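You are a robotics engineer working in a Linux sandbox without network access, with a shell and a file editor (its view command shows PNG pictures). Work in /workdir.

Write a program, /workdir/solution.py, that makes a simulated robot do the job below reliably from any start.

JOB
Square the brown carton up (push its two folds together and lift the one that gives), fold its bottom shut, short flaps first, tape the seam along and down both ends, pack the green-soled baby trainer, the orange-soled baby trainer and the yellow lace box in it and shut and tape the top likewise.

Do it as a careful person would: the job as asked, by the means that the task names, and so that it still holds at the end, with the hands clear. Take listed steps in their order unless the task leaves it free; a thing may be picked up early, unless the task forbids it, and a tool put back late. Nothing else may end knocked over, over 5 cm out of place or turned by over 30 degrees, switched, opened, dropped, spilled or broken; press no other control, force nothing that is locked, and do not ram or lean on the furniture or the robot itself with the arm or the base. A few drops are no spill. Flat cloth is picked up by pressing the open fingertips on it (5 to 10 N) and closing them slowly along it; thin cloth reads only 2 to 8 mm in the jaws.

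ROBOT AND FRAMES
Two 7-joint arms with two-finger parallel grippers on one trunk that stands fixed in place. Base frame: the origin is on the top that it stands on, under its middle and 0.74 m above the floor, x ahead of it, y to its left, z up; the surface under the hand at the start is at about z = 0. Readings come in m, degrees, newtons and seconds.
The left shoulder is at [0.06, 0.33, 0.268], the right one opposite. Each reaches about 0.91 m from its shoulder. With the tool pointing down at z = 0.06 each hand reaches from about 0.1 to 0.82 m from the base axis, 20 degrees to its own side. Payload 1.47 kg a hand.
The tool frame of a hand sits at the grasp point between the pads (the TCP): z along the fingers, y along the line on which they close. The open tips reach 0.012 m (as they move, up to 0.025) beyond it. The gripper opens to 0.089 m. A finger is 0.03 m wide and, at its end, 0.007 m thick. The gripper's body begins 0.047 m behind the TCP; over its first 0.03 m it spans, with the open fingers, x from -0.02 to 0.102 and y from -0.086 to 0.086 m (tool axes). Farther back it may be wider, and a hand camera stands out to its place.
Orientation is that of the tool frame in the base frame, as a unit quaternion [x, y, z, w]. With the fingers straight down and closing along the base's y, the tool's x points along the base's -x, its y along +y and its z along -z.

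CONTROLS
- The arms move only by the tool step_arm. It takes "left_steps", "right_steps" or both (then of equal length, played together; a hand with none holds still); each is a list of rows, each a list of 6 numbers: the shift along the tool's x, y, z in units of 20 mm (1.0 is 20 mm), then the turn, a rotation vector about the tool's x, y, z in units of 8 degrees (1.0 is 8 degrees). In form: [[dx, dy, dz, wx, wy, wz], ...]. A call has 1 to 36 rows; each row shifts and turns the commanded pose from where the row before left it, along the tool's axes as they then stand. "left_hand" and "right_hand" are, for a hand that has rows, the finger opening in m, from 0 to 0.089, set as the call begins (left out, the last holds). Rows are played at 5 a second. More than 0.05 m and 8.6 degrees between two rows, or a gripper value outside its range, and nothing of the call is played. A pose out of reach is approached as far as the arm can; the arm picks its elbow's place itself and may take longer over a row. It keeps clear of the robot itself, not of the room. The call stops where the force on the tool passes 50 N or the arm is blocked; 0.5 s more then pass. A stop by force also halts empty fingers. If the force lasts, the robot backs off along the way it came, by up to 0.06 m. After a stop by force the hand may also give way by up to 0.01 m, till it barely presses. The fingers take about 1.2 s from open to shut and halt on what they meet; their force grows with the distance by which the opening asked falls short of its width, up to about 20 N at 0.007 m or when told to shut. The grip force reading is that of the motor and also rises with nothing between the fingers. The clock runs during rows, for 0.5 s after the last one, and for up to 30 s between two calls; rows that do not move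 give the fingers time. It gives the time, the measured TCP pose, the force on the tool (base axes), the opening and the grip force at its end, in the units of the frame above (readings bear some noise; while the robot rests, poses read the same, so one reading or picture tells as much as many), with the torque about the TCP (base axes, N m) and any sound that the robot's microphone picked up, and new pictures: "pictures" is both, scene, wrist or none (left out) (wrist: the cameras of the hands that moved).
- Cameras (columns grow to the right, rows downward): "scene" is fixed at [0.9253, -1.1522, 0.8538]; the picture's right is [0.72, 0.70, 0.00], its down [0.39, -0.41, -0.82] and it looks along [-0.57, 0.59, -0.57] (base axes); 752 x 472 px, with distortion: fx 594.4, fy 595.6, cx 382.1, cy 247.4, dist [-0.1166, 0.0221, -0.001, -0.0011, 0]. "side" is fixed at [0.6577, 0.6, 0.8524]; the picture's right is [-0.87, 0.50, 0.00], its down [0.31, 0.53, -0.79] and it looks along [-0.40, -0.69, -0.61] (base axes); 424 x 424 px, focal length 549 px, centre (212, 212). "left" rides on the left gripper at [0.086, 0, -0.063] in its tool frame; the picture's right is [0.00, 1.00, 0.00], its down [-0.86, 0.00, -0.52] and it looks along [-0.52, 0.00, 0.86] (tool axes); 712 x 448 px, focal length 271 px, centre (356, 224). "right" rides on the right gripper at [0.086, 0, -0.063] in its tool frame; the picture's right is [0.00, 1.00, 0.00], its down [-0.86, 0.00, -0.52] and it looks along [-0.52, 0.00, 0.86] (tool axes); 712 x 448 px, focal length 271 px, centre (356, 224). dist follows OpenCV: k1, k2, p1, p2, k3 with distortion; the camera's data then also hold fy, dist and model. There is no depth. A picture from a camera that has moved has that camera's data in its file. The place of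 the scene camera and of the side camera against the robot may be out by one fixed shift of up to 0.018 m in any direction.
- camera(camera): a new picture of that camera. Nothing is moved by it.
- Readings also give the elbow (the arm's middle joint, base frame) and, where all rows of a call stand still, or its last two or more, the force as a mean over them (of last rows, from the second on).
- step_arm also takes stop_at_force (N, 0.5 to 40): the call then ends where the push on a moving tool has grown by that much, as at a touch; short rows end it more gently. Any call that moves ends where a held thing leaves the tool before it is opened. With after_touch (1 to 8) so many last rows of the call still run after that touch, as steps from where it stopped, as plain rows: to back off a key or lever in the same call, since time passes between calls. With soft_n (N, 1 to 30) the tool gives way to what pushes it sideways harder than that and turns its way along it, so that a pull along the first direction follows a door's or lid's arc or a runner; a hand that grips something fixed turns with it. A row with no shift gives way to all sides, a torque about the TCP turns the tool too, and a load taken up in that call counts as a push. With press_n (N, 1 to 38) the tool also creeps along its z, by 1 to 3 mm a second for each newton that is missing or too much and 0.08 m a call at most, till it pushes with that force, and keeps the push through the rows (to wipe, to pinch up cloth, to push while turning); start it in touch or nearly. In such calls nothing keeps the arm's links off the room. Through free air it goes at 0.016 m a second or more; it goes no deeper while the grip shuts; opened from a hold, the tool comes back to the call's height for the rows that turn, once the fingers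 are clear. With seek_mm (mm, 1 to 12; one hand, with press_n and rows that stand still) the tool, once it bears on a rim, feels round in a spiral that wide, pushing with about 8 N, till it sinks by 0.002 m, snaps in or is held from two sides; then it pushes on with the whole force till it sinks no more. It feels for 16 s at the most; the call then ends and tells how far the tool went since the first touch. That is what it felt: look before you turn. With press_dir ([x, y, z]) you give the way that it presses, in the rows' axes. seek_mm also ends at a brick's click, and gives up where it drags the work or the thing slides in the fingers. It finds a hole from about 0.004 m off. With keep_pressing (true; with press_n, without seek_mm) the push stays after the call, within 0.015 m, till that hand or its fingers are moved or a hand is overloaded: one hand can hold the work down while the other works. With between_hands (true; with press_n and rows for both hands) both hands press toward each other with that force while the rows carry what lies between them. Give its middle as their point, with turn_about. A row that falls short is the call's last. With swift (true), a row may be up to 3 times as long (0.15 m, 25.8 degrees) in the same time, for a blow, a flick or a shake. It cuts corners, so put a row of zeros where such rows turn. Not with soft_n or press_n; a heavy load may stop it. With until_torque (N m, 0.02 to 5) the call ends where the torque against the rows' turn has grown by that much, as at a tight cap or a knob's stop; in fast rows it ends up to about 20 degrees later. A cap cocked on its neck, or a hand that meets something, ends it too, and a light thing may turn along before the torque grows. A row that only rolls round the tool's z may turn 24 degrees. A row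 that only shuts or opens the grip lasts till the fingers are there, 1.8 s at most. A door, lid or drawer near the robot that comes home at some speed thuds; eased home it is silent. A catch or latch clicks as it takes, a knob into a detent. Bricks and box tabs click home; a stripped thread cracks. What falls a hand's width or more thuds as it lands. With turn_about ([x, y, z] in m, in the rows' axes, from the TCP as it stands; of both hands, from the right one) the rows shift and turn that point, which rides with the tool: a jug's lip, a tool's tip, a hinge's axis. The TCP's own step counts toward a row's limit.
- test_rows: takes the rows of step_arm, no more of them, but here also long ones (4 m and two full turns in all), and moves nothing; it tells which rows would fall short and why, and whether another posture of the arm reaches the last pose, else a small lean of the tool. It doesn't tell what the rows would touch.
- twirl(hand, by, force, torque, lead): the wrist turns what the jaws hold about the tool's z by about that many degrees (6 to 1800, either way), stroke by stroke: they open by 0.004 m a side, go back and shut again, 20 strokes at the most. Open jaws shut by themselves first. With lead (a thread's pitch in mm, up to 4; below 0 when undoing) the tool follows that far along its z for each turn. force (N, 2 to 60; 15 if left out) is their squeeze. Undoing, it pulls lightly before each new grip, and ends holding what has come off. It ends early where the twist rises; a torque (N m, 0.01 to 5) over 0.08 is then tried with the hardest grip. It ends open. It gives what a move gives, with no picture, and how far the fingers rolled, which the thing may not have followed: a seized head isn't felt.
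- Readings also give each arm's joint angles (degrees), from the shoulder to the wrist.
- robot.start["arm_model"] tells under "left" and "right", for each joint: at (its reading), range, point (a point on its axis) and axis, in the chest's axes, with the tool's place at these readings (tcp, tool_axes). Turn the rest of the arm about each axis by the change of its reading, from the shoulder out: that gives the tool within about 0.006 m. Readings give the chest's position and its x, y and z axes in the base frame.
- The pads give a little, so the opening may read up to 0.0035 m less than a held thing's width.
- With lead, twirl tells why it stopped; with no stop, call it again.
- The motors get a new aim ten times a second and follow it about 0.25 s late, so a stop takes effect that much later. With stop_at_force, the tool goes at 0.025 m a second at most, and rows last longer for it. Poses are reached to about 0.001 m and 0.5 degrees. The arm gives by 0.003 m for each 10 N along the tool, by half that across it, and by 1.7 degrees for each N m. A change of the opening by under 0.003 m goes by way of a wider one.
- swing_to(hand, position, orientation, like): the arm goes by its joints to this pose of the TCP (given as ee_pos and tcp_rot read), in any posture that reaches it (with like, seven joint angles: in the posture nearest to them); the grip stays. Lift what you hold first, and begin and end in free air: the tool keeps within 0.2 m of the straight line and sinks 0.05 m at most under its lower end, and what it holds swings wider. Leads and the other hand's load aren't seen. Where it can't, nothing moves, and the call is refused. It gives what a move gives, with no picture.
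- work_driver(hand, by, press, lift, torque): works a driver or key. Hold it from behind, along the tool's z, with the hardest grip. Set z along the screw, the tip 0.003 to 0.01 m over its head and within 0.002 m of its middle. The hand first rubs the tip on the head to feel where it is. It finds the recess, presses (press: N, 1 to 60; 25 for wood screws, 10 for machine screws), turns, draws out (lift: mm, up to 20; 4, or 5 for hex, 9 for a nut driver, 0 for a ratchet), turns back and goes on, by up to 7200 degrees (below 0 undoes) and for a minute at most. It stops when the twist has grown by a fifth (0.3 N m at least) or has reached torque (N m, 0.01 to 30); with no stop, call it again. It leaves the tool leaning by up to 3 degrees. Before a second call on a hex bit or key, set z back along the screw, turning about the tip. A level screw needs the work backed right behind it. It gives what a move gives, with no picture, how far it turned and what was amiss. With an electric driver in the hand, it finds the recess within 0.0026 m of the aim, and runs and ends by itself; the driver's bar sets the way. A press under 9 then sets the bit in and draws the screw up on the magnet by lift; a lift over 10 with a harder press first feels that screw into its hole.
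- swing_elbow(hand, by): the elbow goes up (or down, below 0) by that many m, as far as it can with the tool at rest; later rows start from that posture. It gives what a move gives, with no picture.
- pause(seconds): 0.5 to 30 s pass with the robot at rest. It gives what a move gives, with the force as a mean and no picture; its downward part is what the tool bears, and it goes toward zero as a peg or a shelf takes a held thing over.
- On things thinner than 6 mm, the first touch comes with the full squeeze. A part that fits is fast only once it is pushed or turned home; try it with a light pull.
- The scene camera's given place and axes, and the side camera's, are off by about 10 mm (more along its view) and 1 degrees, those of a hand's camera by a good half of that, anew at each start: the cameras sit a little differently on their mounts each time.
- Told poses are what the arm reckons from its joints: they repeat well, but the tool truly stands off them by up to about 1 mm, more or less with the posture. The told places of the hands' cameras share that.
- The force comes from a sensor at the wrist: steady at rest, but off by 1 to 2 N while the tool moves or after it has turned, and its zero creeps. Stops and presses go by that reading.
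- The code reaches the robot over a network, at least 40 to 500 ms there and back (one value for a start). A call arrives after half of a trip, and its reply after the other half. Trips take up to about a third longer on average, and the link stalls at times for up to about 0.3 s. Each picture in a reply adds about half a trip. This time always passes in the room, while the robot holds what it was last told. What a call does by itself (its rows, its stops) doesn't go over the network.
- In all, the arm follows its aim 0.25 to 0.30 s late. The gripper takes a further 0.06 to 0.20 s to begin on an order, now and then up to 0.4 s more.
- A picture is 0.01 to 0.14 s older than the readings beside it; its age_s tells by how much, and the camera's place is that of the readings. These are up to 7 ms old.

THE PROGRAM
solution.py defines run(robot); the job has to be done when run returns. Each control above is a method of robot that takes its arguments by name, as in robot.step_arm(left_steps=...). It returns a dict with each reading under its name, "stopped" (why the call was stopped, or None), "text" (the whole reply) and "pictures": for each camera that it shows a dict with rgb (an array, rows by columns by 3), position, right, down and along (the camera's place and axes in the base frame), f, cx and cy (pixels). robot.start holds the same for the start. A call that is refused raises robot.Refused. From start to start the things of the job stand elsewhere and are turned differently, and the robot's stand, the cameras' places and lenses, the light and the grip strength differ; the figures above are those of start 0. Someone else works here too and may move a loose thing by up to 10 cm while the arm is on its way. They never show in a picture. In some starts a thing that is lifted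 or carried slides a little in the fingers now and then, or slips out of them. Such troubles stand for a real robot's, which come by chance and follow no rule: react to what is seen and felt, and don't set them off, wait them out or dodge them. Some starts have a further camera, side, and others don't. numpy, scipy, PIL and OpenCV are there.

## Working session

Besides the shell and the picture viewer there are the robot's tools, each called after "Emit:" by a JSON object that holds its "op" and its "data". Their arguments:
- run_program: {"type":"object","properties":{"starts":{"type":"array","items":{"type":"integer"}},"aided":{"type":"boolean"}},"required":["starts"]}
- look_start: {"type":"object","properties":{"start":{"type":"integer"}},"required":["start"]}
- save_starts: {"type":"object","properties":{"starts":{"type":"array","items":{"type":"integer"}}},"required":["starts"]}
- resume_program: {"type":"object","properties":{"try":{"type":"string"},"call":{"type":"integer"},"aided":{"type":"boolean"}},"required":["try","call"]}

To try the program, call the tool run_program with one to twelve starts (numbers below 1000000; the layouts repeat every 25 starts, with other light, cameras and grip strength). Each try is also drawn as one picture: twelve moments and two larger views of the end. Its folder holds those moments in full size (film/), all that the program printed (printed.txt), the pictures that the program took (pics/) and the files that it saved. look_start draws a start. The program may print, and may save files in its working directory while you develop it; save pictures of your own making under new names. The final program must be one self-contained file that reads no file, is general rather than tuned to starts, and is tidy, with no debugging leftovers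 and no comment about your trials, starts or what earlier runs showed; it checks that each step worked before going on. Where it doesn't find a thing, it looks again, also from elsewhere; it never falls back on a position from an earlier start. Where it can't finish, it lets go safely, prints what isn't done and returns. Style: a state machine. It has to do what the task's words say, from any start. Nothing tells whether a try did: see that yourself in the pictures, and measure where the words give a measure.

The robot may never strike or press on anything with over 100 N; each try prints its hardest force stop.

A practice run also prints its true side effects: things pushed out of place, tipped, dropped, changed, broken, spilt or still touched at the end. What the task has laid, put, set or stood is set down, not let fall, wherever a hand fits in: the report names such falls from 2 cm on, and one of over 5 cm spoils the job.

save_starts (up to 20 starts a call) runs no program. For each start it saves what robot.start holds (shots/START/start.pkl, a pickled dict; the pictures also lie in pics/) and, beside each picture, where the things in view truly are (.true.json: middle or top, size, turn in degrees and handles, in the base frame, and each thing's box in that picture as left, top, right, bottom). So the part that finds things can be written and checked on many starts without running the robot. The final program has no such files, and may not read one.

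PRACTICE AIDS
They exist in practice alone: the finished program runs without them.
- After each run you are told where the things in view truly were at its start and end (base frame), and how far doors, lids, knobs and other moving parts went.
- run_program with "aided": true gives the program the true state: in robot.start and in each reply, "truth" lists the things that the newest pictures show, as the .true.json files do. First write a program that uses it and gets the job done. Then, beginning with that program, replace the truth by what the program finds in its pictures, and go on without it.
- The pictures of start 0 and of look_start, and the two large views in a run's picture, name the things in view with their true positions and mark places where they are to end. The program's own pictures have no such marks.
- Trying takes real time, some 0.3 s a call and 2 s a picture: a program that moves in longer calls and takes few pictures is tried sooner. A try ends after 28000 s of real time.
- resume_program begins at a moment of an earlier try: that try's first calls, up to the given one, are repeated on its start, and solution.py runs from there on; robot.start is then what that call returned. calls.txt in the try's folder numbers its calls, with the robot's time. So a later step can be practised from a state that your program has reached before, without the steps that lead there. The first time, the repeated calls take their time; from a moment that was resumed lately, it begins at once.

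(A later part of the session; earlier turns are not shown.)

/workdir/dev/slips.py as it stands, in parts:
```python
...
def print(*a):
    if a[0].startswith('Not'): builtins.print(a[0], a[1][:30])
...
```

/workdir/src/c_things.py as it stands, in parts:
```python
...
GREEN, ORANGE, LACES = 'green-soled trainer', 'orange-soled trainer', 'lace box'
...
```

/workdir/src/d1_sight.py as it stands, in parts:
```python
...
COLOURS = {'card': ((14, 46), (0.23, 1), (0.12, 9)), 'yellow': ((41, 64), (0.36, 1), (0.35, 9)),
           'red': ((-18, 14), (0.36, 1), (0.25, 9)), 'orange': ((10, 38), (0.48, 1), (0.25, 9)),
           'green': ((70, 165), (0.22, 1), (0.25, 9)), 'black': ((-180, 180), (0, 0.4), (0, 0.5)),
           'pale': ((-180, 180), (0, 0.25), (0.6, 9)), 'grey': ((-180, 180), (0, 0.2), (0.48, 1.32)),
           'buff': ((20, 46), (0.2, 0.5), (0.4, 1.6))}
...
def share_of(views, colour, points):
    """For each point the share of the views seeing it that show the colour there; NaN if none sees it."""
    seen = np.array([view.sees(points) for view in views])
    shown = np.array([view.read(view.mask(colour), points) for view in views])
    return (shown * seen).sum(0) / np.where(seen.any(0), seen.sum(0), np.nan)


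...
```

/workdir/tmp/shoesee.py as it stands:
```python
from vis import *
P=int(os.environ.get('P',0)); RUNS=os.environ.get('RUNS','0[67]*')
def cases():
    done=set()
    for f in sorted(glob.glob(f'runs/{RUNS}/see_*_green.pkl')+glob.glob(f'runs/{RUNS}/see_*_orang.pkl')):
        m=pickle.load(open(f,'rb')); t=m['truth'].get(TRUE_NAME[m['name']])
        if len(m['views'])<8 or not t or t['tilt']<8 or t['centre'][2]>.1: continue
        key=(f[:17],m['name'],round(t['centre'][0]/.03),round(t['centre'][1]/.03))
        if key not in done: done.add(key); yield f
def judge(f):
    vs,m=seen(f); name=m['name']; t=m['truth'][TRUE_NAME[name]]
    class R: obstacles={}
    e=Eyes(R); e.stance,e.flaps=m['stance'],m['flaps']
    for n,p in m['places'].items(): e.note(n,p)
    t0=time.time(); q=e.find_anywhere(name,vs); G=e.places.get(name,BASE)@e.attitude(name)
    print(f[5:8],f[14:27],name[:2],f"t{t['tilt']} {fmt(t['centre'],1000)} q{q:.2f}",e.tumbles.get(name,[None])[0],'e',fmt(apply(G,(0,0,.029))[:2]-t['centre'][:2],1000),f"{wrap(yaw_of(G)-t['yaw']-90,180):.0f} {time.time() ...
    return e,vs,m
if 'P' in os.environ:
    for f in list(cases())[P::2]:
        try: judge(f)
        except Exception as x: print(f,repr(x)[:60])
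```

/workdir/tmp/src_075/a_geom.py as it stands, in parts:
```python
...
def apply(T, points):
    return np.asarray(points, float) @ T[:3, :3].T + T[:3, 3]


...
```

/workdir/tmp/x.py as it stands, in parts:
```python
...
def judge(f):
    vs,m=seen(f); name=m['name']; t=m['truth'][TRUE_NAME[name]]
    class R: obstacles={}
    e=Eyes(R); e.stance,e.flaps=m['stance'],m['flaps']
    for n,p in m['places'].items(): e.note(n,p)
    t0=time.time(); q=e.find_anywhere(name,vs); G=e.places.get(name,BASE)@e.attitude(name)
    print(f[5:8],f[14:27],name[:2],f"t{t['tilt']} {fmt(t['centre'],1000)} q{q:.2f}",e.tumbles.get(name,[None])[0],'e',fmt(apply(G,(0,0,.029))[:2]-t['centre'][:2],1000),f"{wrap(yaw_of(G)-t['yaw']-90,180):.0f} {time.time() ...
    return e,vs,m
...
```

View /workdir/tmp/m.png

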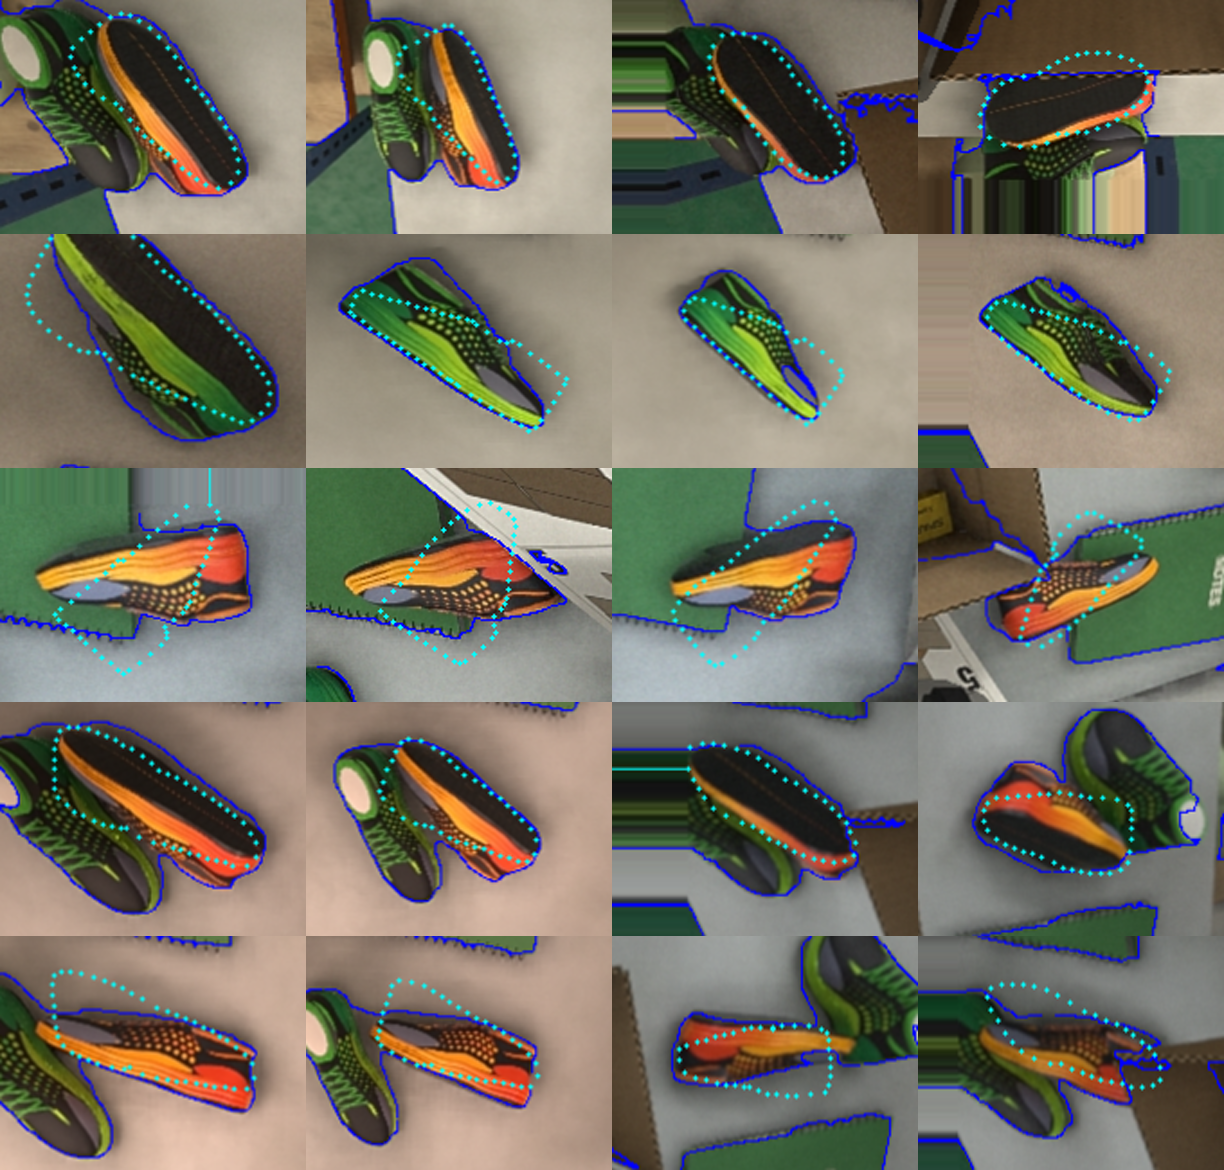

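```bash
cd /workdir && cat tmp/shoesee.py > tmp/x.py && cat >> tmp/x.py <<'EOF'
good='060_start8/see_0117_orang 065_start21/see_0530_orang 065_start8/see_0523_green 076_start60/see_0286_green 076_start63/see_0105_orang 077_start69/see_0059_green 077_start77/see_0581_orang 077_start77/see_0973_orang 077_start76/see_0086_orang 068_start22/see_0250_orang 071_start3/see_0273_orang 069_start1/see_0201_orang'.split()
COLOURS['lime']=((56,105),(0.45,1),(0.4,9)); COLOURS['amber']=((18,50),(0.52,1),(0.6,9))
xs,ys,zs=np.arange(-.08,.081,.004),np.arange(-.04,.041,.002),np.arange(0,.057,.004)
grid=np.stack(np.meshgrid(xs,ys,zs,indexing='ij'),-1).reshape(-1,3); acc=collections.defaultdict(list)
for f in good:
    with open(os.devnull,'w') as n:
        o=sys.stdout; sys.stdout=n; e,vs,m=judge(f'runs/{f}.pkl'); sys.stdout=o
    name=m['name']; side=np.sign(e.tumbles[name].roll); pts=apply(e.places[name],grid*(1,side,1))
    cols=(('lime','green') if name==GREEN else ('amber','red'))+('black','grey or buff')
    acc[name[:2],side].append([np.nan_to_num(share_of(vs,c,pts)).reshape(len(xs),len(ys),len(zs)) for c in cols])
pickle.dump(dict(acc),open('tmp/acc.pkl','wb'))
for k,a in acc.items():
    a=np.mean(a,0); print(k)
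    for c,A in zip(('band','heel','black'),a):
        print(' ',c,' '.join(f'{xs[i]*1000:.0f}:({ys[j]*1000:.0f},{zs[l]*1000:.0f}){A[i].max()*10:.0f}' for i in range(2,len(xs)-1,3) for j,l in [np.unravel_index(cv2.GaussianBlur(A[i],(0,0),.8).argmax(),A[i].shape)] if A[i].max()>.45))
EOF
python3 - < tmp/x.py
```

```text
('or', np.int64(-1))
  band -36:(2,56)5 -24:(2,40)10 -12:(4,44)10 0:(2,44)10 12:(4,44)10 24:(10,52)10 36:(8,48)10 48:(8,44)10 60:(8,36)9 72:(8,20)5
  heel -72:(6,24)9 -60:(2,36)10 -48:(10,44)10 -36:(-6,36)8
  black -72:(24,24)9 -60:(24,32)10 -48:(24,32)10 -36:(26,24)9 -24:(22,40)9 -12:(24,32)9 0:(24,32)9 12:(28,12)9 24:(28,16)9 36:(28,8)9 48:(24,12)8 60:(20,20)8 72:(16,12)6
('gr', np.int64(-1))
  band -36:(-2,56)6 -24:(-2,40)10 -12:(2,40)10 0:(-2,36)10 12:(6,44)10 24:(6,44)10 36:(8,44)10 48:(8,40)9 60:(8,32)9 72:(8,16)6
  heel -72:(4,28)10 -60:(-4,28)10 -48:(-8,28)10 -36:(-4,32)10 -24:(6,44)10 -12:(-12,24)10 0:(-4,32)10 12:(2,40)10 24:(6,44)10 36:(8,48)10 48:(8,44)10 60:(8,36)9 72:(8,20)8
  black -72:(22,28)10 -60:(22,32)10 -48:(22,28)10 -36:(24,20)10 -24:(26,16)10 -12:(22,36)10 0:(24,24)10 12:(28,8)10 24:(28,8)10 36:(24,24)10 48:(24,20)10 60:(20,16)9 72:(16,8)8
('or', np.int64(1))
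  band -60:(-26,16)6 -48:(-28,20)8 -36:(-28,20)9 -24:(10,40)10 -12:(8,40)10 0:(10,44)10 12:(10,44)10 24:(12,48)10 36:(12,52)10 48:(12,48)10 60:(12,44)10 72:(14,28)7
  heel -72:(6,24)10 -60:(2,36)10 -48:(-4,36)10 -36:(-2,36)10
  black -72:(24,28)5 -60:(-14,28)8 -48:(24,36)7 -36:(-18,28)10 -24:(24,40)7 -12:(24,40)7 0:(26,40)5 12:(-14,32)6 24:(-8,36)10 36:(-8,8)7 48:(-4,28)9 60:(0,28)8
```

```bash
cd /workdir && ls && wc -l src/*.py solution.py && diff -rq src tmp/src_075
```

```text
__pycache__
cp
dev
ed.py
ends.py
fake.py
harvest.py
last
lay.py
lg
mk
mont.py
off.py
par
pics
res
runs
shots
snd
solution.py
src
start0
tmp
vis.py
vt.py
wrap.py
zoom.py
   129 src/a_geom.py
   484 src/b_arm.py
   189 src/c_things.py
   255 src/d1_sight.py
   232 src/d2_eyes.py
   977 src/e_job.py
  2462 solution.py
  4728 total
Files src/c_things.py and tmp/src_075/c_things.py differ
Files src/d1_sight.py and tmp/src_075/d1_sight.py differ
Files src/d2_eyes.py and tmp/src_075/d2_eyes.py differ
Files src/e_job.py and tmp/src_075/e_job.py differ
```

```bash
cd /workdir && cat src/c_things.py
```

```text
# ---------------------------------------------------------------- the things

GREEN, ORANGE, LACES = 'green-soled trainer', 'orange-soled trainer', 'lace box'
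GUN, CARTON, LEAFLET = 'tape gun', 'carton', 'leaflet'
GOODS = (LACES, ORANGE, GREEN)

# A thing's frame lies on the table under it. A trainer's x points to its toe, the gun's to its nose.
EXTENT = {GREEN: ((-0.074, 0.074), (-0.0265, 0.0265), (0, 0.058)),
          ORANGE: ((-0.074, 0.074), (-0.0265, 0.0265), (0, 0.058)),
          LACES: ((-0.045, 0.045), (-0.02, 0.02), (0, 0.026)),
          GUN: ((-0.153, 0.153), (-0.056, 0.069), (0, 0.058))}

# How a thing may lie once it has fallen over: its roll and pitch, the height of its middle, where a hand
# takes it, and by how much that hand has to roll it on for it to settle on its next side.
Tumble = collections.namedtuple('Tumble', 'roll pitch height grip righting')
TRAINER_TUMBLES = [Tumble(109 * side, 0, 0.019, (-0.022, -0.0055 * side, 0.035), -76 * side) for side in (1, -1)]
TUMBLES = {GREEN: TRAINER_TUMBLES, ORANGE: TRAINER_TUMBLES, LACES: [Tumble(90, 0, 0.02, (0, 0, 0.037), -57)],
           GUN: [Tumble(90, -6.3, 0.0404, (0.033, 0, 0.089), -60), Tumble(-90, -21.2, 0.0553, (0.036, 0, 0.088), 60),
                 Tumble(180, -2, 0.027, (-0.067, 0.012, 0.031), 85)]}

# The carton's y runs along its seams. While it lies, its frame is under the long wall that is
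# lowest, its top flaps point along x, and the fold that gives is toward -y.
LENGTH, WIDTH, WALL, FLAP, CARD = 0.22, 0.15, 0.092, 0.075, 0.004
TUBE = WALL + 2 * FLAP
END, FLANK = LENGTH / 2 + CARD, WIDTH / 2 + CARD

# The stances that the carton goes through, with its reach along x and its height in each.
FLAT, LYING, INVERTED, ON_SIDE, UPRIGHT = 'flat', 'lying', 'inverted', 'on its side', 'upright'
REACH = {FLAT: TUBE / 2, LYING: TUBE / 2, INVERTED: FLANK, ON_SIDE: 0.0855, UPRIGHT: FLANK}
HEIGHT = {FLAT: 0.013, LYING: 2 * FLANK, INVERTED: 0.171, ON_SIDE: 2 * FLANK, UPRIGHT: 0.096}
SHEET = ((-TUBE / 2, TUBE / 2), (-LENGTH / 2 - WIDTH, LENGTH / 2), (0, HEIGHT[FLAT]))

GUN_GRIP, GUN_NECK, GUN_NOSE = (-0.112, -0.012, 0.03), (-0.046, -0.012, 0.031), (0.151, 0, 0)
GUN_ROLL, GUN_ROLLER, ROLLER_RADIUS = (0.035, 0.015, 0.029), (0.139, -0.044, 0.029), 0.012
GUN_BALLS = np.array([(0.139, -0.044, z, 0.013) for z in (0.01, 0.029, 0.048)]
                     + [(0.105, -0.015, z, 0.018) for z in (0.012, 0.044)]
                     + [(0.035 + 0.032 * cos(a), 0.015 + 0.032 * sin(a), z, 0.024)
                        for a in range(0, 360, 45) for z in (0.016, 0.042)]
                     + [(x, -0.012, 0.029, 0.02) for x in (-0.035, -0.07, -0.105, -0.14)]
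                     + [(-0.015, y, 0.008, 0.015) for y in (-0.012, 0.01)])

# A gun that has fallen may also lean on something or lie on the carton, with any side up.
GUN_LEVEL = Tumble(0, 0, 0.029, GUN_NECK, 0)
GUN_PROPS = ([raised(turn(Y, pitch), 0.15 * abs(sin(pitch))) for pitch in (-35, -15, 15, 35, 55)]
             + [shift(0, 0, HEIGHT[stance]) for stance in (INVERTED, UPRIGHT)])

# The leaflet's frame is at the middle of its front edge, with x pointing in under its face.
LEAFLET_WIDTH, LEAFLET_FACE, LEAFLET_LEAN = 0.42, 0.297, 26.8


def corners(ranges):
    return np.array(list(itertools.product(*ranges)), float)


def tumbled(name, tumble):
    """The frame of a fallen thing, from the table under its middle."""
    return raised(turn(Y, tumble.pitch) @ turn(X, tumble.roll), tumble.height) @ shift(0, 0, -EXTENT[name][2][1] / 2)


def footprint(name, pose, margin=0.0):
    """Points spread over the patch of table that a thing covers."""
    along, across, _ = np.add(EXTENT[name], (-margin, margin))
    return apply(pose, corners((np.linspace(*along, 9), np.linspace(*across, 4), [0.01])))


def blocks_of(name, pose):
    if name == LEAFLET:
        across = -LEAFLET_WIDTH / 2, LEAFLET_WIDTH / 2
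        return [Block(pose @ turn(Y, LEAFLET_LEAN), (0, 0.06), across, (0, LEAFLET_FACE)),
                Block(pose, (0.01, 0.2), across, (0, 0.01))]
    return [Block(pose, *EXTENT[name])]


def carton_blocks(pose, stance, flap_room=0.06):
    if stance == FLAT:
        return [Block(pose, *SHEET)]
    height = HEIGHT[stance] + flap_room * (stance in (INVERTED, UPRIGHT))
    return [Block(pose, (-REACH[stance], REACH[stance]), (-END, END), (0, height))]


def oval(x, y, z, length, width=None, count=12):
    angles = np.linspace(0, 360, count, endpoint=False)
    return np.c_[x + length / 2 * cos(angles), y + (width or length) / 2 * sin(angles), np.full(count, z)]


def border(ranges, out):
    """Points round the top of a box, this far outside it."""
    along, across = (np.linspace(low - out, high + out, 5) for low, high in ranges[:2])
    return np.array([(x, y, ranges[2][1]) for x in along for y in across if x in along[::4] or y in across[::4]])


# A thing is found by its marks, and then measured by the outlines of its parts, which are listed by colour.
# The parts may depend on further values, each within about its spread of 0.
Looks = collections.namedtuple('Looks', 'marks parts spreads', defaults=[()])


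def placed(parts, T):
    return {colour: [apply(T, part) for part in group] for colour, group in parts.items()}


def box_looks(colour, ranges):
    marks = [(colour, border(ranges, -0.006)), ('not ' + colour, border(ranges, 0.008))]
    return Looks(marks, lambda: {colour: [corners(ranges)]})


def trainer_looks(colour):
    marks = [('pale', oval(-0.042, 0, 0.057, 0.02, 0.008)), (colour, oval(-0.043, 0, 0.057, 0.044, 0.028)),
             (colour, oval(-0.004, 0, 0.052, 0.03, 0.01)), ('black', oval(0.042, 0, 0.035, 0.02, 0.012))]
    heel = np.vstack([oval(-0.04, 0, 0.003, 0.068, 0.047), oval(-0.042, 0, 0.03, 0.06, 0.042),
                      oval(-0.044, 0, 0.057, 0.05, 0.03)])
    front = np.vstack([oval(0.014, 0, 0.004, 0.11, 0.054), oval(0.02, 0, 0.02, 0.108, 0.052),
                       oval(-0.01, 0, 0.05, 0.04, 0.02)])
    lining = oval(-0.042, 0, 0.0578, 0.036, 0.019, 24)
    return Looks(marks, lambda: {'not grey or buff': [heel, front], 'pale': [lining]})


def gun_looks():
    marks = [('red', oval(0.035, 0.015, 0.056, 0.056)), ('orange', oval(0.035, 0.015, 0.054, 0.093)),
             ('red', oval(-0.09, -0.012, 0.04, 0.11, 0.008))]
    return Looks(marks, lambda: {'red': [oval(0.035, 0.015, 0.055, 0.073, count=24), gun_handle()]})


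def gun_handle(front=-0.026):
    return np.array([(x, -0.012 + y, 0.029 + z) for x in (-0.152, front) for y, z, _ in oval(0, 0, 0, 0.024, 0.036)])


def fallen_looks(name, tumble):
    frame, side = tumbled(name, tumble), np.sign(tumble.roll)
    if name == LACES:
        return box_looks('yellow', np.sort(apply(frame, np.transpose(EXTENT[name])).T))
    if name == GUN:
        colour, drums = 'red or orange', ((0.035, 0.015, 0.106), (*GUN_ROLLER[:2], 2 * ROLLER_RADIUS))
        roll, roller = (np.vstack([oval(x, y, z, size, count=24) for z in (0.005, 0.053)]) for x, y, size in drums)
        parts, on_roll = [gun_handle(), roll, roller], oval(*GUN_ROLL, 0.085, 0.004)
        if tumble.roll == 180:
            # Its plate is then on top, and hides all but the handle's end and a part of the roll.
            parts, on_roll = [gun_handle(-0.042), roll[roll[:, 1] > 0.02]], oval(0.035, 0.052, 0.012, 0.05, 0.004)
        marks = [('red', apply(frame, oval(-0.122, -0.012, 0.029, 0.055, 0.004))), (colour, apply(frame, on_roll))]
    else:
        (colour, parts), _ = LOOKS[name].parts().items()
        marks = [({GREEN: 'green', ORANGE: 'red'}[name], oval(-0.046, 0.009 * side, 0.041, 0.036, 0.006)),
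                 ('black', oval(0, 0.028 * side, 0.026, 0.1, 0.002)),
                 (colour, oval(-0.035, -0.018 * side, 0.028, 0.04, 0.006)),
                 (colour[4:], oval(0.055, -0.028 * side, 0.004, 0.02, 0.004))]
    return Looks(marks, lambda: placed({colour: parts}, frame))


def carton_looks(stance, flaps):
    """Once the carton is squared, its shape has a skew and, while it stands, a change of angle for each upper flap."""
    if stance == FLAT:
        return box_looks('card', SHEET)
    reach, height = REACH[stance], HEIGHT[stance]
    inside = np.add(((-reach, reach), (-END, END), (0, height)), (CARD, -CARD))
    hinges = (LENGTH / 2, WIDTH / 2 - CARD, height - 2 * CARD), (WIDTH / 2, LENGTH / 2, height - CARD)

    def parts(skew=0.0, *bends):
        shear = np.eye(4)
        shear[1, 0 if flaps else 2] = skew
        shapes = [np.vstack([corners(inside + CARD * np.outer(axis, (-1, 1))) for axis in (X, Y, Z)])]
        for k, bend in enumerate(bends):
            out, half, z = hinges[k % 2]
            hinge = turn(Z, 90 - 90 * k) @ shift(out, 0, z) @ turn(Y, -flaps[k % 2] - bend)
            shapes.append(apply(hinge, corners(((0, CARD), (-half, half), (0, FLAP)))))
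        return placed({'card': shapes}, shear)

    marks = [('card', border(((-reach, reach), (-END, END), (0, z)), -0.007)) for z in (0.007, height - 0.007)]
    if flaps and not flaps[1]:
        marks.append(('card', corners(((-WIDTH / 2, WIDTH / 2), (-0.1, 0, 0.1), [height + FLAP - 0.02]))))
    return Looks(marks, parts, (0.05, 8, 8, 8, 8) if flaps else (0.05,))


def swayed(prop, pitch=0.0, roll=0.0, rise=0.0):
    return raised(prop @ turn(Y, pitch) @ turn(X, roll), rise)


def propped_looks(looks, prop):
    """The looks of a thing that rests on something, about as prop tips and raises it."""
    marks = [(colour, apply(prop, points)) for colour, points in looks.marks]
    return Looks(marks, lambda *sway: placed(looks.parts(), swayed(prop, *sway)), (12, 12, 0.03))


LOOKS = {GREEN: trainer_looks('green'), ORANGE: trainer_looks('orange'), GUN: gun_looks(),
         LACES: box_looks('yellow', EXTENT[LACES])}
LOOKS.update({(name, tumble): fallen_looks(name, tumble) for name in TUMBLES for tumble in TUMBLES[name]})
LOOKS[GUN, GUN_LEVEL] = LOOKS[GUN]
FLAP_TIPS = [apply(turn(Z, 90 - 90 * k), corners(([out - CARD / 2], np.linspace(-0.06, 0.06, 7), [FLAP - 0.02])))
             for k, out in enumerate((END, FLANK, END, FLANK))]
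```

```bash
cd /workdir && cat src/d1_sight.py
```

```text
# ---------------------------------------------------------------- pictures

# Ranges of hue, saturation and brightness, once the bare table is made a grey of brightness 1.
COLOURS = {'card': ((14, 46), (0.23, 1), (0.12, 9)), 'yellow': ((41, 64), (0.36, 1), (0.35, 9)),
           'red': ((-18, 14), (0.36, 1), (0.25, 9)), 'orange': ((10, 38), (0.48, 1), (0.25, 9)),
           'green': ((70, 165), (0.22, 1), (0.25, 9)), 'black': ((-180, 180), (0, 0.4), (0, 0.5)),
           'pale': ((-180, 180), (0, 0.25), (0.6, 9)), 'grey': ((-180, 180), (0, 0.2), (0.48, 1.32)),
           'buff': ((20, 46), (0.2, 0.5), (0.4, 1.6))}
PLAIN_GREY = np.full(3, 160.0)
SPHERE = np.array([p / norm(p) for p in corners([(-1, 0, 1)] * 3) if p.any()])


class View:
    """One picture from a hand's camera, sorted into colours."""

    def __init__(self, hand, picture, balls, mount, grey):
        self.hand, self.rgb, self.focal = hand, picture['rgb'], picture['f']
        self.centre = np.array([picture['cx'], picture['cy']]) - 0.5
        self.told = shift(picture['position'])
        self.told[:3, :3] = np.column_stack([picture[axis] for axis in ('right', 'down', 'along')])
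        self.adjust(mount, grey)
        hidden = np.zeros(self.rgb.shape[:2], np.uint8)
        for points in balls[:, None, :3] + (balls[:, 3, None, None] + 0.006) * SPHERE:
            if apply(self.back, points)[:, 2].min() > 0.01:
                cv2.fillConvexPoly(hidden, cv2.convexHull(self.pixels(points).astype(np.int32)), 1)
        self.clear, self.screens = hidden == 0, []

    def adjust(self, mount, grey):
        """Takes on how the camera truly sits on its mount, and the colour in which it shows the table."""
        self.pose = self.told @ mount
        self.back = inv(self.pose)
        self.hsv = cv2.cvtColor(cv2.GaussianBlur((self.rgb / grey).astype(np.float32), (0, 0), 0.7), cv2.COLOR_RGB2HSV)
        self.hsv[..., 0] = wrap(self.hsv[..., 0])

    def pixels(self, points):
        seen = apply(self.back, points)
        return self.centre + self.focal * seen[..., :2] / np.maximum(seen[..., 2:], 1e-3)

    def rays(self, pixels):
        rays = np.c_[(pixels - self.centre) / self.focal, np.ones(len(pixels))]
        return rays / norm(rays, axis=1, keepdims=True)

    def read(self, image, points):
        return map_coordinates(image, self.pixels(points).T[::-1], np.float64, order=1).T

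    def sees(self, points):
        unscreened = [~block.hides(self.pose[:3, 3], points) for block in self.screens]
        return np.all([self.read(self.clear, points) > 0.99, *unscreened], axis=0)

    def mask(self, colour):
        if colour.startswith('not '):
            return ~self.mask(colour[4:])
        ranges = [np.array(COLOURS[shade], float).T for shade in colour.split(' or ')]
        return np.any([cv2.inRange(self.hsv, low, high) for low, high in ranges], axis=0)

    def edge_distance(self, colour):
        """For each pixel how far it lies outside the patches of a colour; below 0 inside.

        What a patch encloses belongs to it, unless it is pale as the table is.
        """
        patches = cv2.morphologyEx((self.mask(colour) & self.clear).astype(np.uint8), cv2.MORPH_CLOSE, np.ones((3, 3)))
        mode = cv2.RETR_LIST if colour == 'pale' else cv2.RETR_EXTERNAL
        outlines = cv2.findContours(patches, mode, cv2.CHAIN_APPROX_SIMPLE)[0]
        filled = cv2.drawContours(0 * patches, [c for c in outlines if cv2.contourArea(c) > 40], -1, 1, -1)
        outside, inside = (cv2.distanceTransform(m, cv2.DIST_L2, cv2.DIST_MASK_PRECISE)
                           for m in (1 - filled, filled | ~self.clear))
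        return cv2.GaussianBlur(np.clip(outside - inside + filled - 0.5, -50, 50), (0, 0), 1)

    def outline(self, parts):
        """Points along the visible outline of some convex parts, as weights on the parts' corners."""
        points = np.vstack(parts)
        pixels, unit = self.pixels(points).astype(np.float32), np.eye(len(points))
        indices = np.split(np.arange(len(points)), np.cumsum([len(part) for part in parts])[:-1])
        rings = [k[cv2.convexHull(pixels[k], returnPoints=False).ravel()] for k in indices]
        weights = []
        for ring in rings:
            others = [pixels[other] for other in rings if other is not ring]
            for i, j in zip(ring, np.roll(ring, 1)):
                count = int(np.clip(norm(pixels[i] - pixels[j]) / 5, 1, 40))
                for share in (np.arange(count) + 0.5) / count:
                    weight = share * unit[i] + (1 - share) * unit[j]
                    if all(cv2.pointPolygonTest(other, weight @ pixels, True) < 0.5 for other in others):
                        weights.append(weight)
        weights = np.reshape(weights, (-1, len(points)))
        return weights[self.sees(weights @ points)]


def share_of(views, colour, points):
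    """For each point the share of the views seeing it that show the colour there; NaN if none sees it."""
    seen = np.array([view.sees(points) for view in views])
    shown = np.array([view.read(view.mask(colour), points) for view in views])
    return (shown * seen).sum(0) / np.where(seen.any(0), seen.sum(0), np.nan)


def search(views, marks, area, yaws):
    """The few poses on the table at which the marks, pairs of a colour and points, match the views best."""
    cell = 0.005
    margin = int(max(norm(points[:, :2], axis=1).max() for _, points in marks) / cell) + 2
    xs, ys = (np.arange(low - margin * cell, high + margin * cell, cell) for low, high in area)
    size = len(xs) - 2 * margin, len(ys) - 2 * margin
    scores = np.ones((len(yaws), *size))
    for colour, points in marks:
        shares = share_of(views, colour, np.stack(np.meshgrid(xs, ys, points[:, 2].mean(), indexing='ij'), -1)[:, :, 0])
        shares = cv2.GaussianBlur(np.nan_to_num(shares, nan=0.8 if colour.startswith('not') else 0.2), (0, 0), 0.7)
        for k, yaw in enumerate(yaws):
            offsets = np.round(apply(turn(Z, yaw), points)[:, :2] / cell).astype(int) + margin
            scores[k] *= np.mean([shares[i:i + size[0], j:j + size[1]] for i, j in offsets], 0)
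    scores **= 1 / len(marks)
    found, least = [], max(0.45, 0.88 * scores.max())
    while scores.max() > least and len(found) < 4:
        k, i, j = np.unravel_index(scores.argmax(), scores.shape)
        found.append(on_table(xs[i + margin], ys[j + margin], yaws[k]))
        scores[:, max(i - 15, 0):i + 16, max(j - 15, 0):j + 16] = 0
    return found


def fit_outline(views, looks, start):
    """Moves and shapes a thing till the outlines of its parts run round the patches of their colours.

    Returns the share of the outlines that does, the thing's pose and the further values of its shape.
    """
    spreads = np.array([0.02, 0.02, 10, *looks.spreads])
    edges = {(view, colour): view.edge_distance(colour) for view in views for colour in looks.parts()}

    def parts_at(values):
        return placed(looks.parts(*(values * spreads)[3:]), start @ on_table(*(values * spreads)[:3]))

    def misses(values, outlines):
        parts = parts_at(values)
        return np.concatenate([view.read(edge, outlines[view, colour] @ np.vstack(parts[colour]))
                               for (view, colour), edge in edges.items()])

    values = np.zeros(len(spreads))
    for tolerance in (6, 3, 1.5, 1):
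        outlines = {(view, colour): view.outline(parts_at(values)[colour]) for view, colour in edges}
        values = least_squares(lambda values: np.r_[misses(values, outlines), values], values, loss='cauchy',
                               f_scale=tolerance, xtol=1e-3, max_nfev=25).x
    left, values = misses(values, outlines), values * spreads
    fit = np.count_nonzero(np.abs(left) < 3) / max(len(left), 20) if norm(values[:2]) < 0.12 else 0
    return fit, start @ on_table(*values[:3]), values[3:]


def crossing(view_a, rays_a, view_b, rays_b, mounts):
    """Where pairs of rays from two views meet, by how many pixels they miss, and the sine of their angle."""
    A, B = view_a.told @ mounts[view_a.hand], view_b.told @ mounts[view_b.hand]
    a, b, base = rays_a @ A[:3, :3].T, rays_b @ B[:3, :3].T, B[:3, 3] - A[:3, 3]
    normal = np.cross(a, b)
    sine = norm(normal, axis=1) + 1e-9
    depth = (np.cross(base, b) * normal).sum(1) / sine ** 2
    return A[:3, 3] + depth[:, None] * a, view_a.focal * (normal @ base) / sine / np.clip(depth, 0.01, 0.6), sine


def match_features(views):
    """For each two views the rays to the features that both show."""
    sift, found = cv2.SIFT_create(contrastThreshold=0.015), []
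    for view in views:
        keys, descriptors = sift.detectAndCompute(view.rgb, view.clear.astype(np.uint8))
        if len(keys) > 2:
            found.append((view, view.rays(np.array([key.pt for key in keys]) - 0.25), descriptors))
    pairs = []
    for (view_a, rays_a, seen_a), (view_b, rays_b, seen_b) in itertools.combinations(found, 2):
        matches = [m for m, n in cv2.BFMatcher().knnMatch(seen_a, seen_b, 2) if m.distance < 0.8 * n.distance]
        a, b = rays_a[[m.queryIdx for m in matches]], rays_b[[m.trainIdx for m in matches]]
        _, miss, sine = crossing(view_a, a, view_b, b, dict.fromkeys(HANDS, BASE))
        good = (np.abs(miss) < 14) & (sine > 0.12)
        pairs.append((view_a, a[good], view_b, b[good]))
    return pairs


def calibrate(pairs):
    """How each camera must be off its told place for the rays to the same features to meet."""
    def mounts(values):
        return {hand: shift(v[:3] * 0.005) @ turn(v[3:], 0.5) for hand, v in zip(HANDS, values.reshape(2, 6))}

    values = np.zeros(12)
    for tolerance in (3, 1, 0.5):
        values = least_squares(lambda v: np.concatenate([crossing(*pair, mounts(v))[1] for pair in pairs] + [0.3 * v]),
                               values, loss='cauchy', f_scale=tolerance, xtol=1e-3).x
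    return mounts(values)


def table_grey(views):
    pixels = np.vstack([cv2.blur(view.rgb, (5, 5))[view.clear][::7] for view in views]) + 1.0
    grey = PLAIN_GREY
    for tint in (1.4, 1.12, 1.08):
        ratios = pixels / grey
        grey = np.median(pixels[(ratios.max(1) < tint * ratios.min(1)) & (ratios.min(1) > 0.55)], axis=0)
    return grey


def find_leaflet(pairs, mounts):
    """The leaflet's pose, from the features that lie in a plane leaning as its face does; None if too few do."""
    crossings = [crossing(*pair, mounts) for pair in pairs]
    points = np.vstack([p[(np.abs(miss) < 1) & (sine > 0.2)] for p, miss, sine in crossings])
    points = points[Block(BASE, (-0.5, 0.65), (-0.9, 0.45), (0.065, 0.28)).distance(points) < 0]
    face, heading = points[:0], 0
    for yaw in range(0, 360, 2):
        depths = points @ (turn(Z, yaw) @ turn(Y, LEAFLET_LEAN))[:3, 0]
        for in_plane in np.abs(depths - depths[::5, None]) < 0.005:
            if in_plane.sum() > len(face):
                face, heading = points[in_plane], yaw
    if len(face) < 25:
        return None
    x, y, z = apply(turn(Z, -heading), face).T
    slope, offset = np.polyfit(y, x - z * sin(LEAFLET_LEAN) / cos(LEAFLET_LEAN), 1)
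    middles = np.arange(y.min(), y.max(), 0.002)
    covered = (np.abs(y - middles[:, None]) < LEAFLET_WIDTH / 2).sum(1)
    middle = middles[covered >= covered.max() - 1].mean()
    return turn(Z, heading) @ on_table(offset + slope * middle, middle, -np.degrees(slope))


def locate(views, looks, area, yaws, guesses=()):
    """Where a thing is: (how well it fits, pose, further values of its shape)."""
    fits = [fit_outline(views, looks, start) for start in [*search(views, looks.marks, area, yaws), *guesses]]
    return max(fits, key=lambda fit: fit[0], default=(0, None, None))


def locate_fallen(views, name, area, yaws):
    """Where a thing lies fallen over: (how well it fits, pose, tumble). Its marks tell its sides apart."""
    def likelihood(option):
        fit, place, tumble = option
        shares = [np.nan_to_num(share_of(views, colour, apply(place, points))).mean()
                  for colour, points in LOOKS[name, tumble].marks]
        return fit * np.prod(shares)

    starts = [start for tumble in TUMBLES[name] for start in search(views, LOOKS[name, tumble].marks, area, yaws)]
    options = [(*fit_outline(views, LOOKS[name, tumble], start)[:2], tumble)
               for tumble in TUMBLES[name] for start in starts]
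    return max(options, key=likelihood, default=(0, None, None))


def locate_propped(views, area, yaws):
    """Where the gun rests on something: (how well it fits, pose, the tumble that has the same side up)."""
    tumbles, options = (GUN_LEVEL, *TUMBLES[GUN]), [(0, BASE)]
    for tumble, prop in itertools.product(tumbles, GUN_PROPS):
        looks = propped_looks(LOOKS[GUN, tumble], prop)
        for start in search(views, looks.marks, area, yaws)[:1]:
            fit, place, sway = fit_outline(views, looks, start)
            options.append((fit, place @ swayed(prop, *sway) @ tumbled(GUN, tumble)))
    fit, T = max(options, key=lambda option: option[0])
    tumble = max(tumbles, key=lambda tumble: T[2] @ turn(X, tumble.roll)[2])
    return fit, T @ inv(tumbled(GUN, tumble)), tumble


def facing_sheet(views, sheet):
    """The flat carton's outline is the same either way round, but the slots between its upper flaps are not."""
    def slot_brightness(T):
        lines = [apply(T, corners(((-0.11, -0.09, -0.07, 0.07, 0.09, 0.11), [LENGTH / 2 - WIDTH + off], [0.01])))
                 for off in np.arange(-0.008, 0.009, 0.001)]
        return min(np.concatenate([view.read(view.hsv[..., 2], line)[view.sees(line)] for view in views] + [[1]]).mean()
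                   for line in lines)

    return min(sheet, sheet @ on_table(0, -WIDTH, 180), key=slot_brightness)
```

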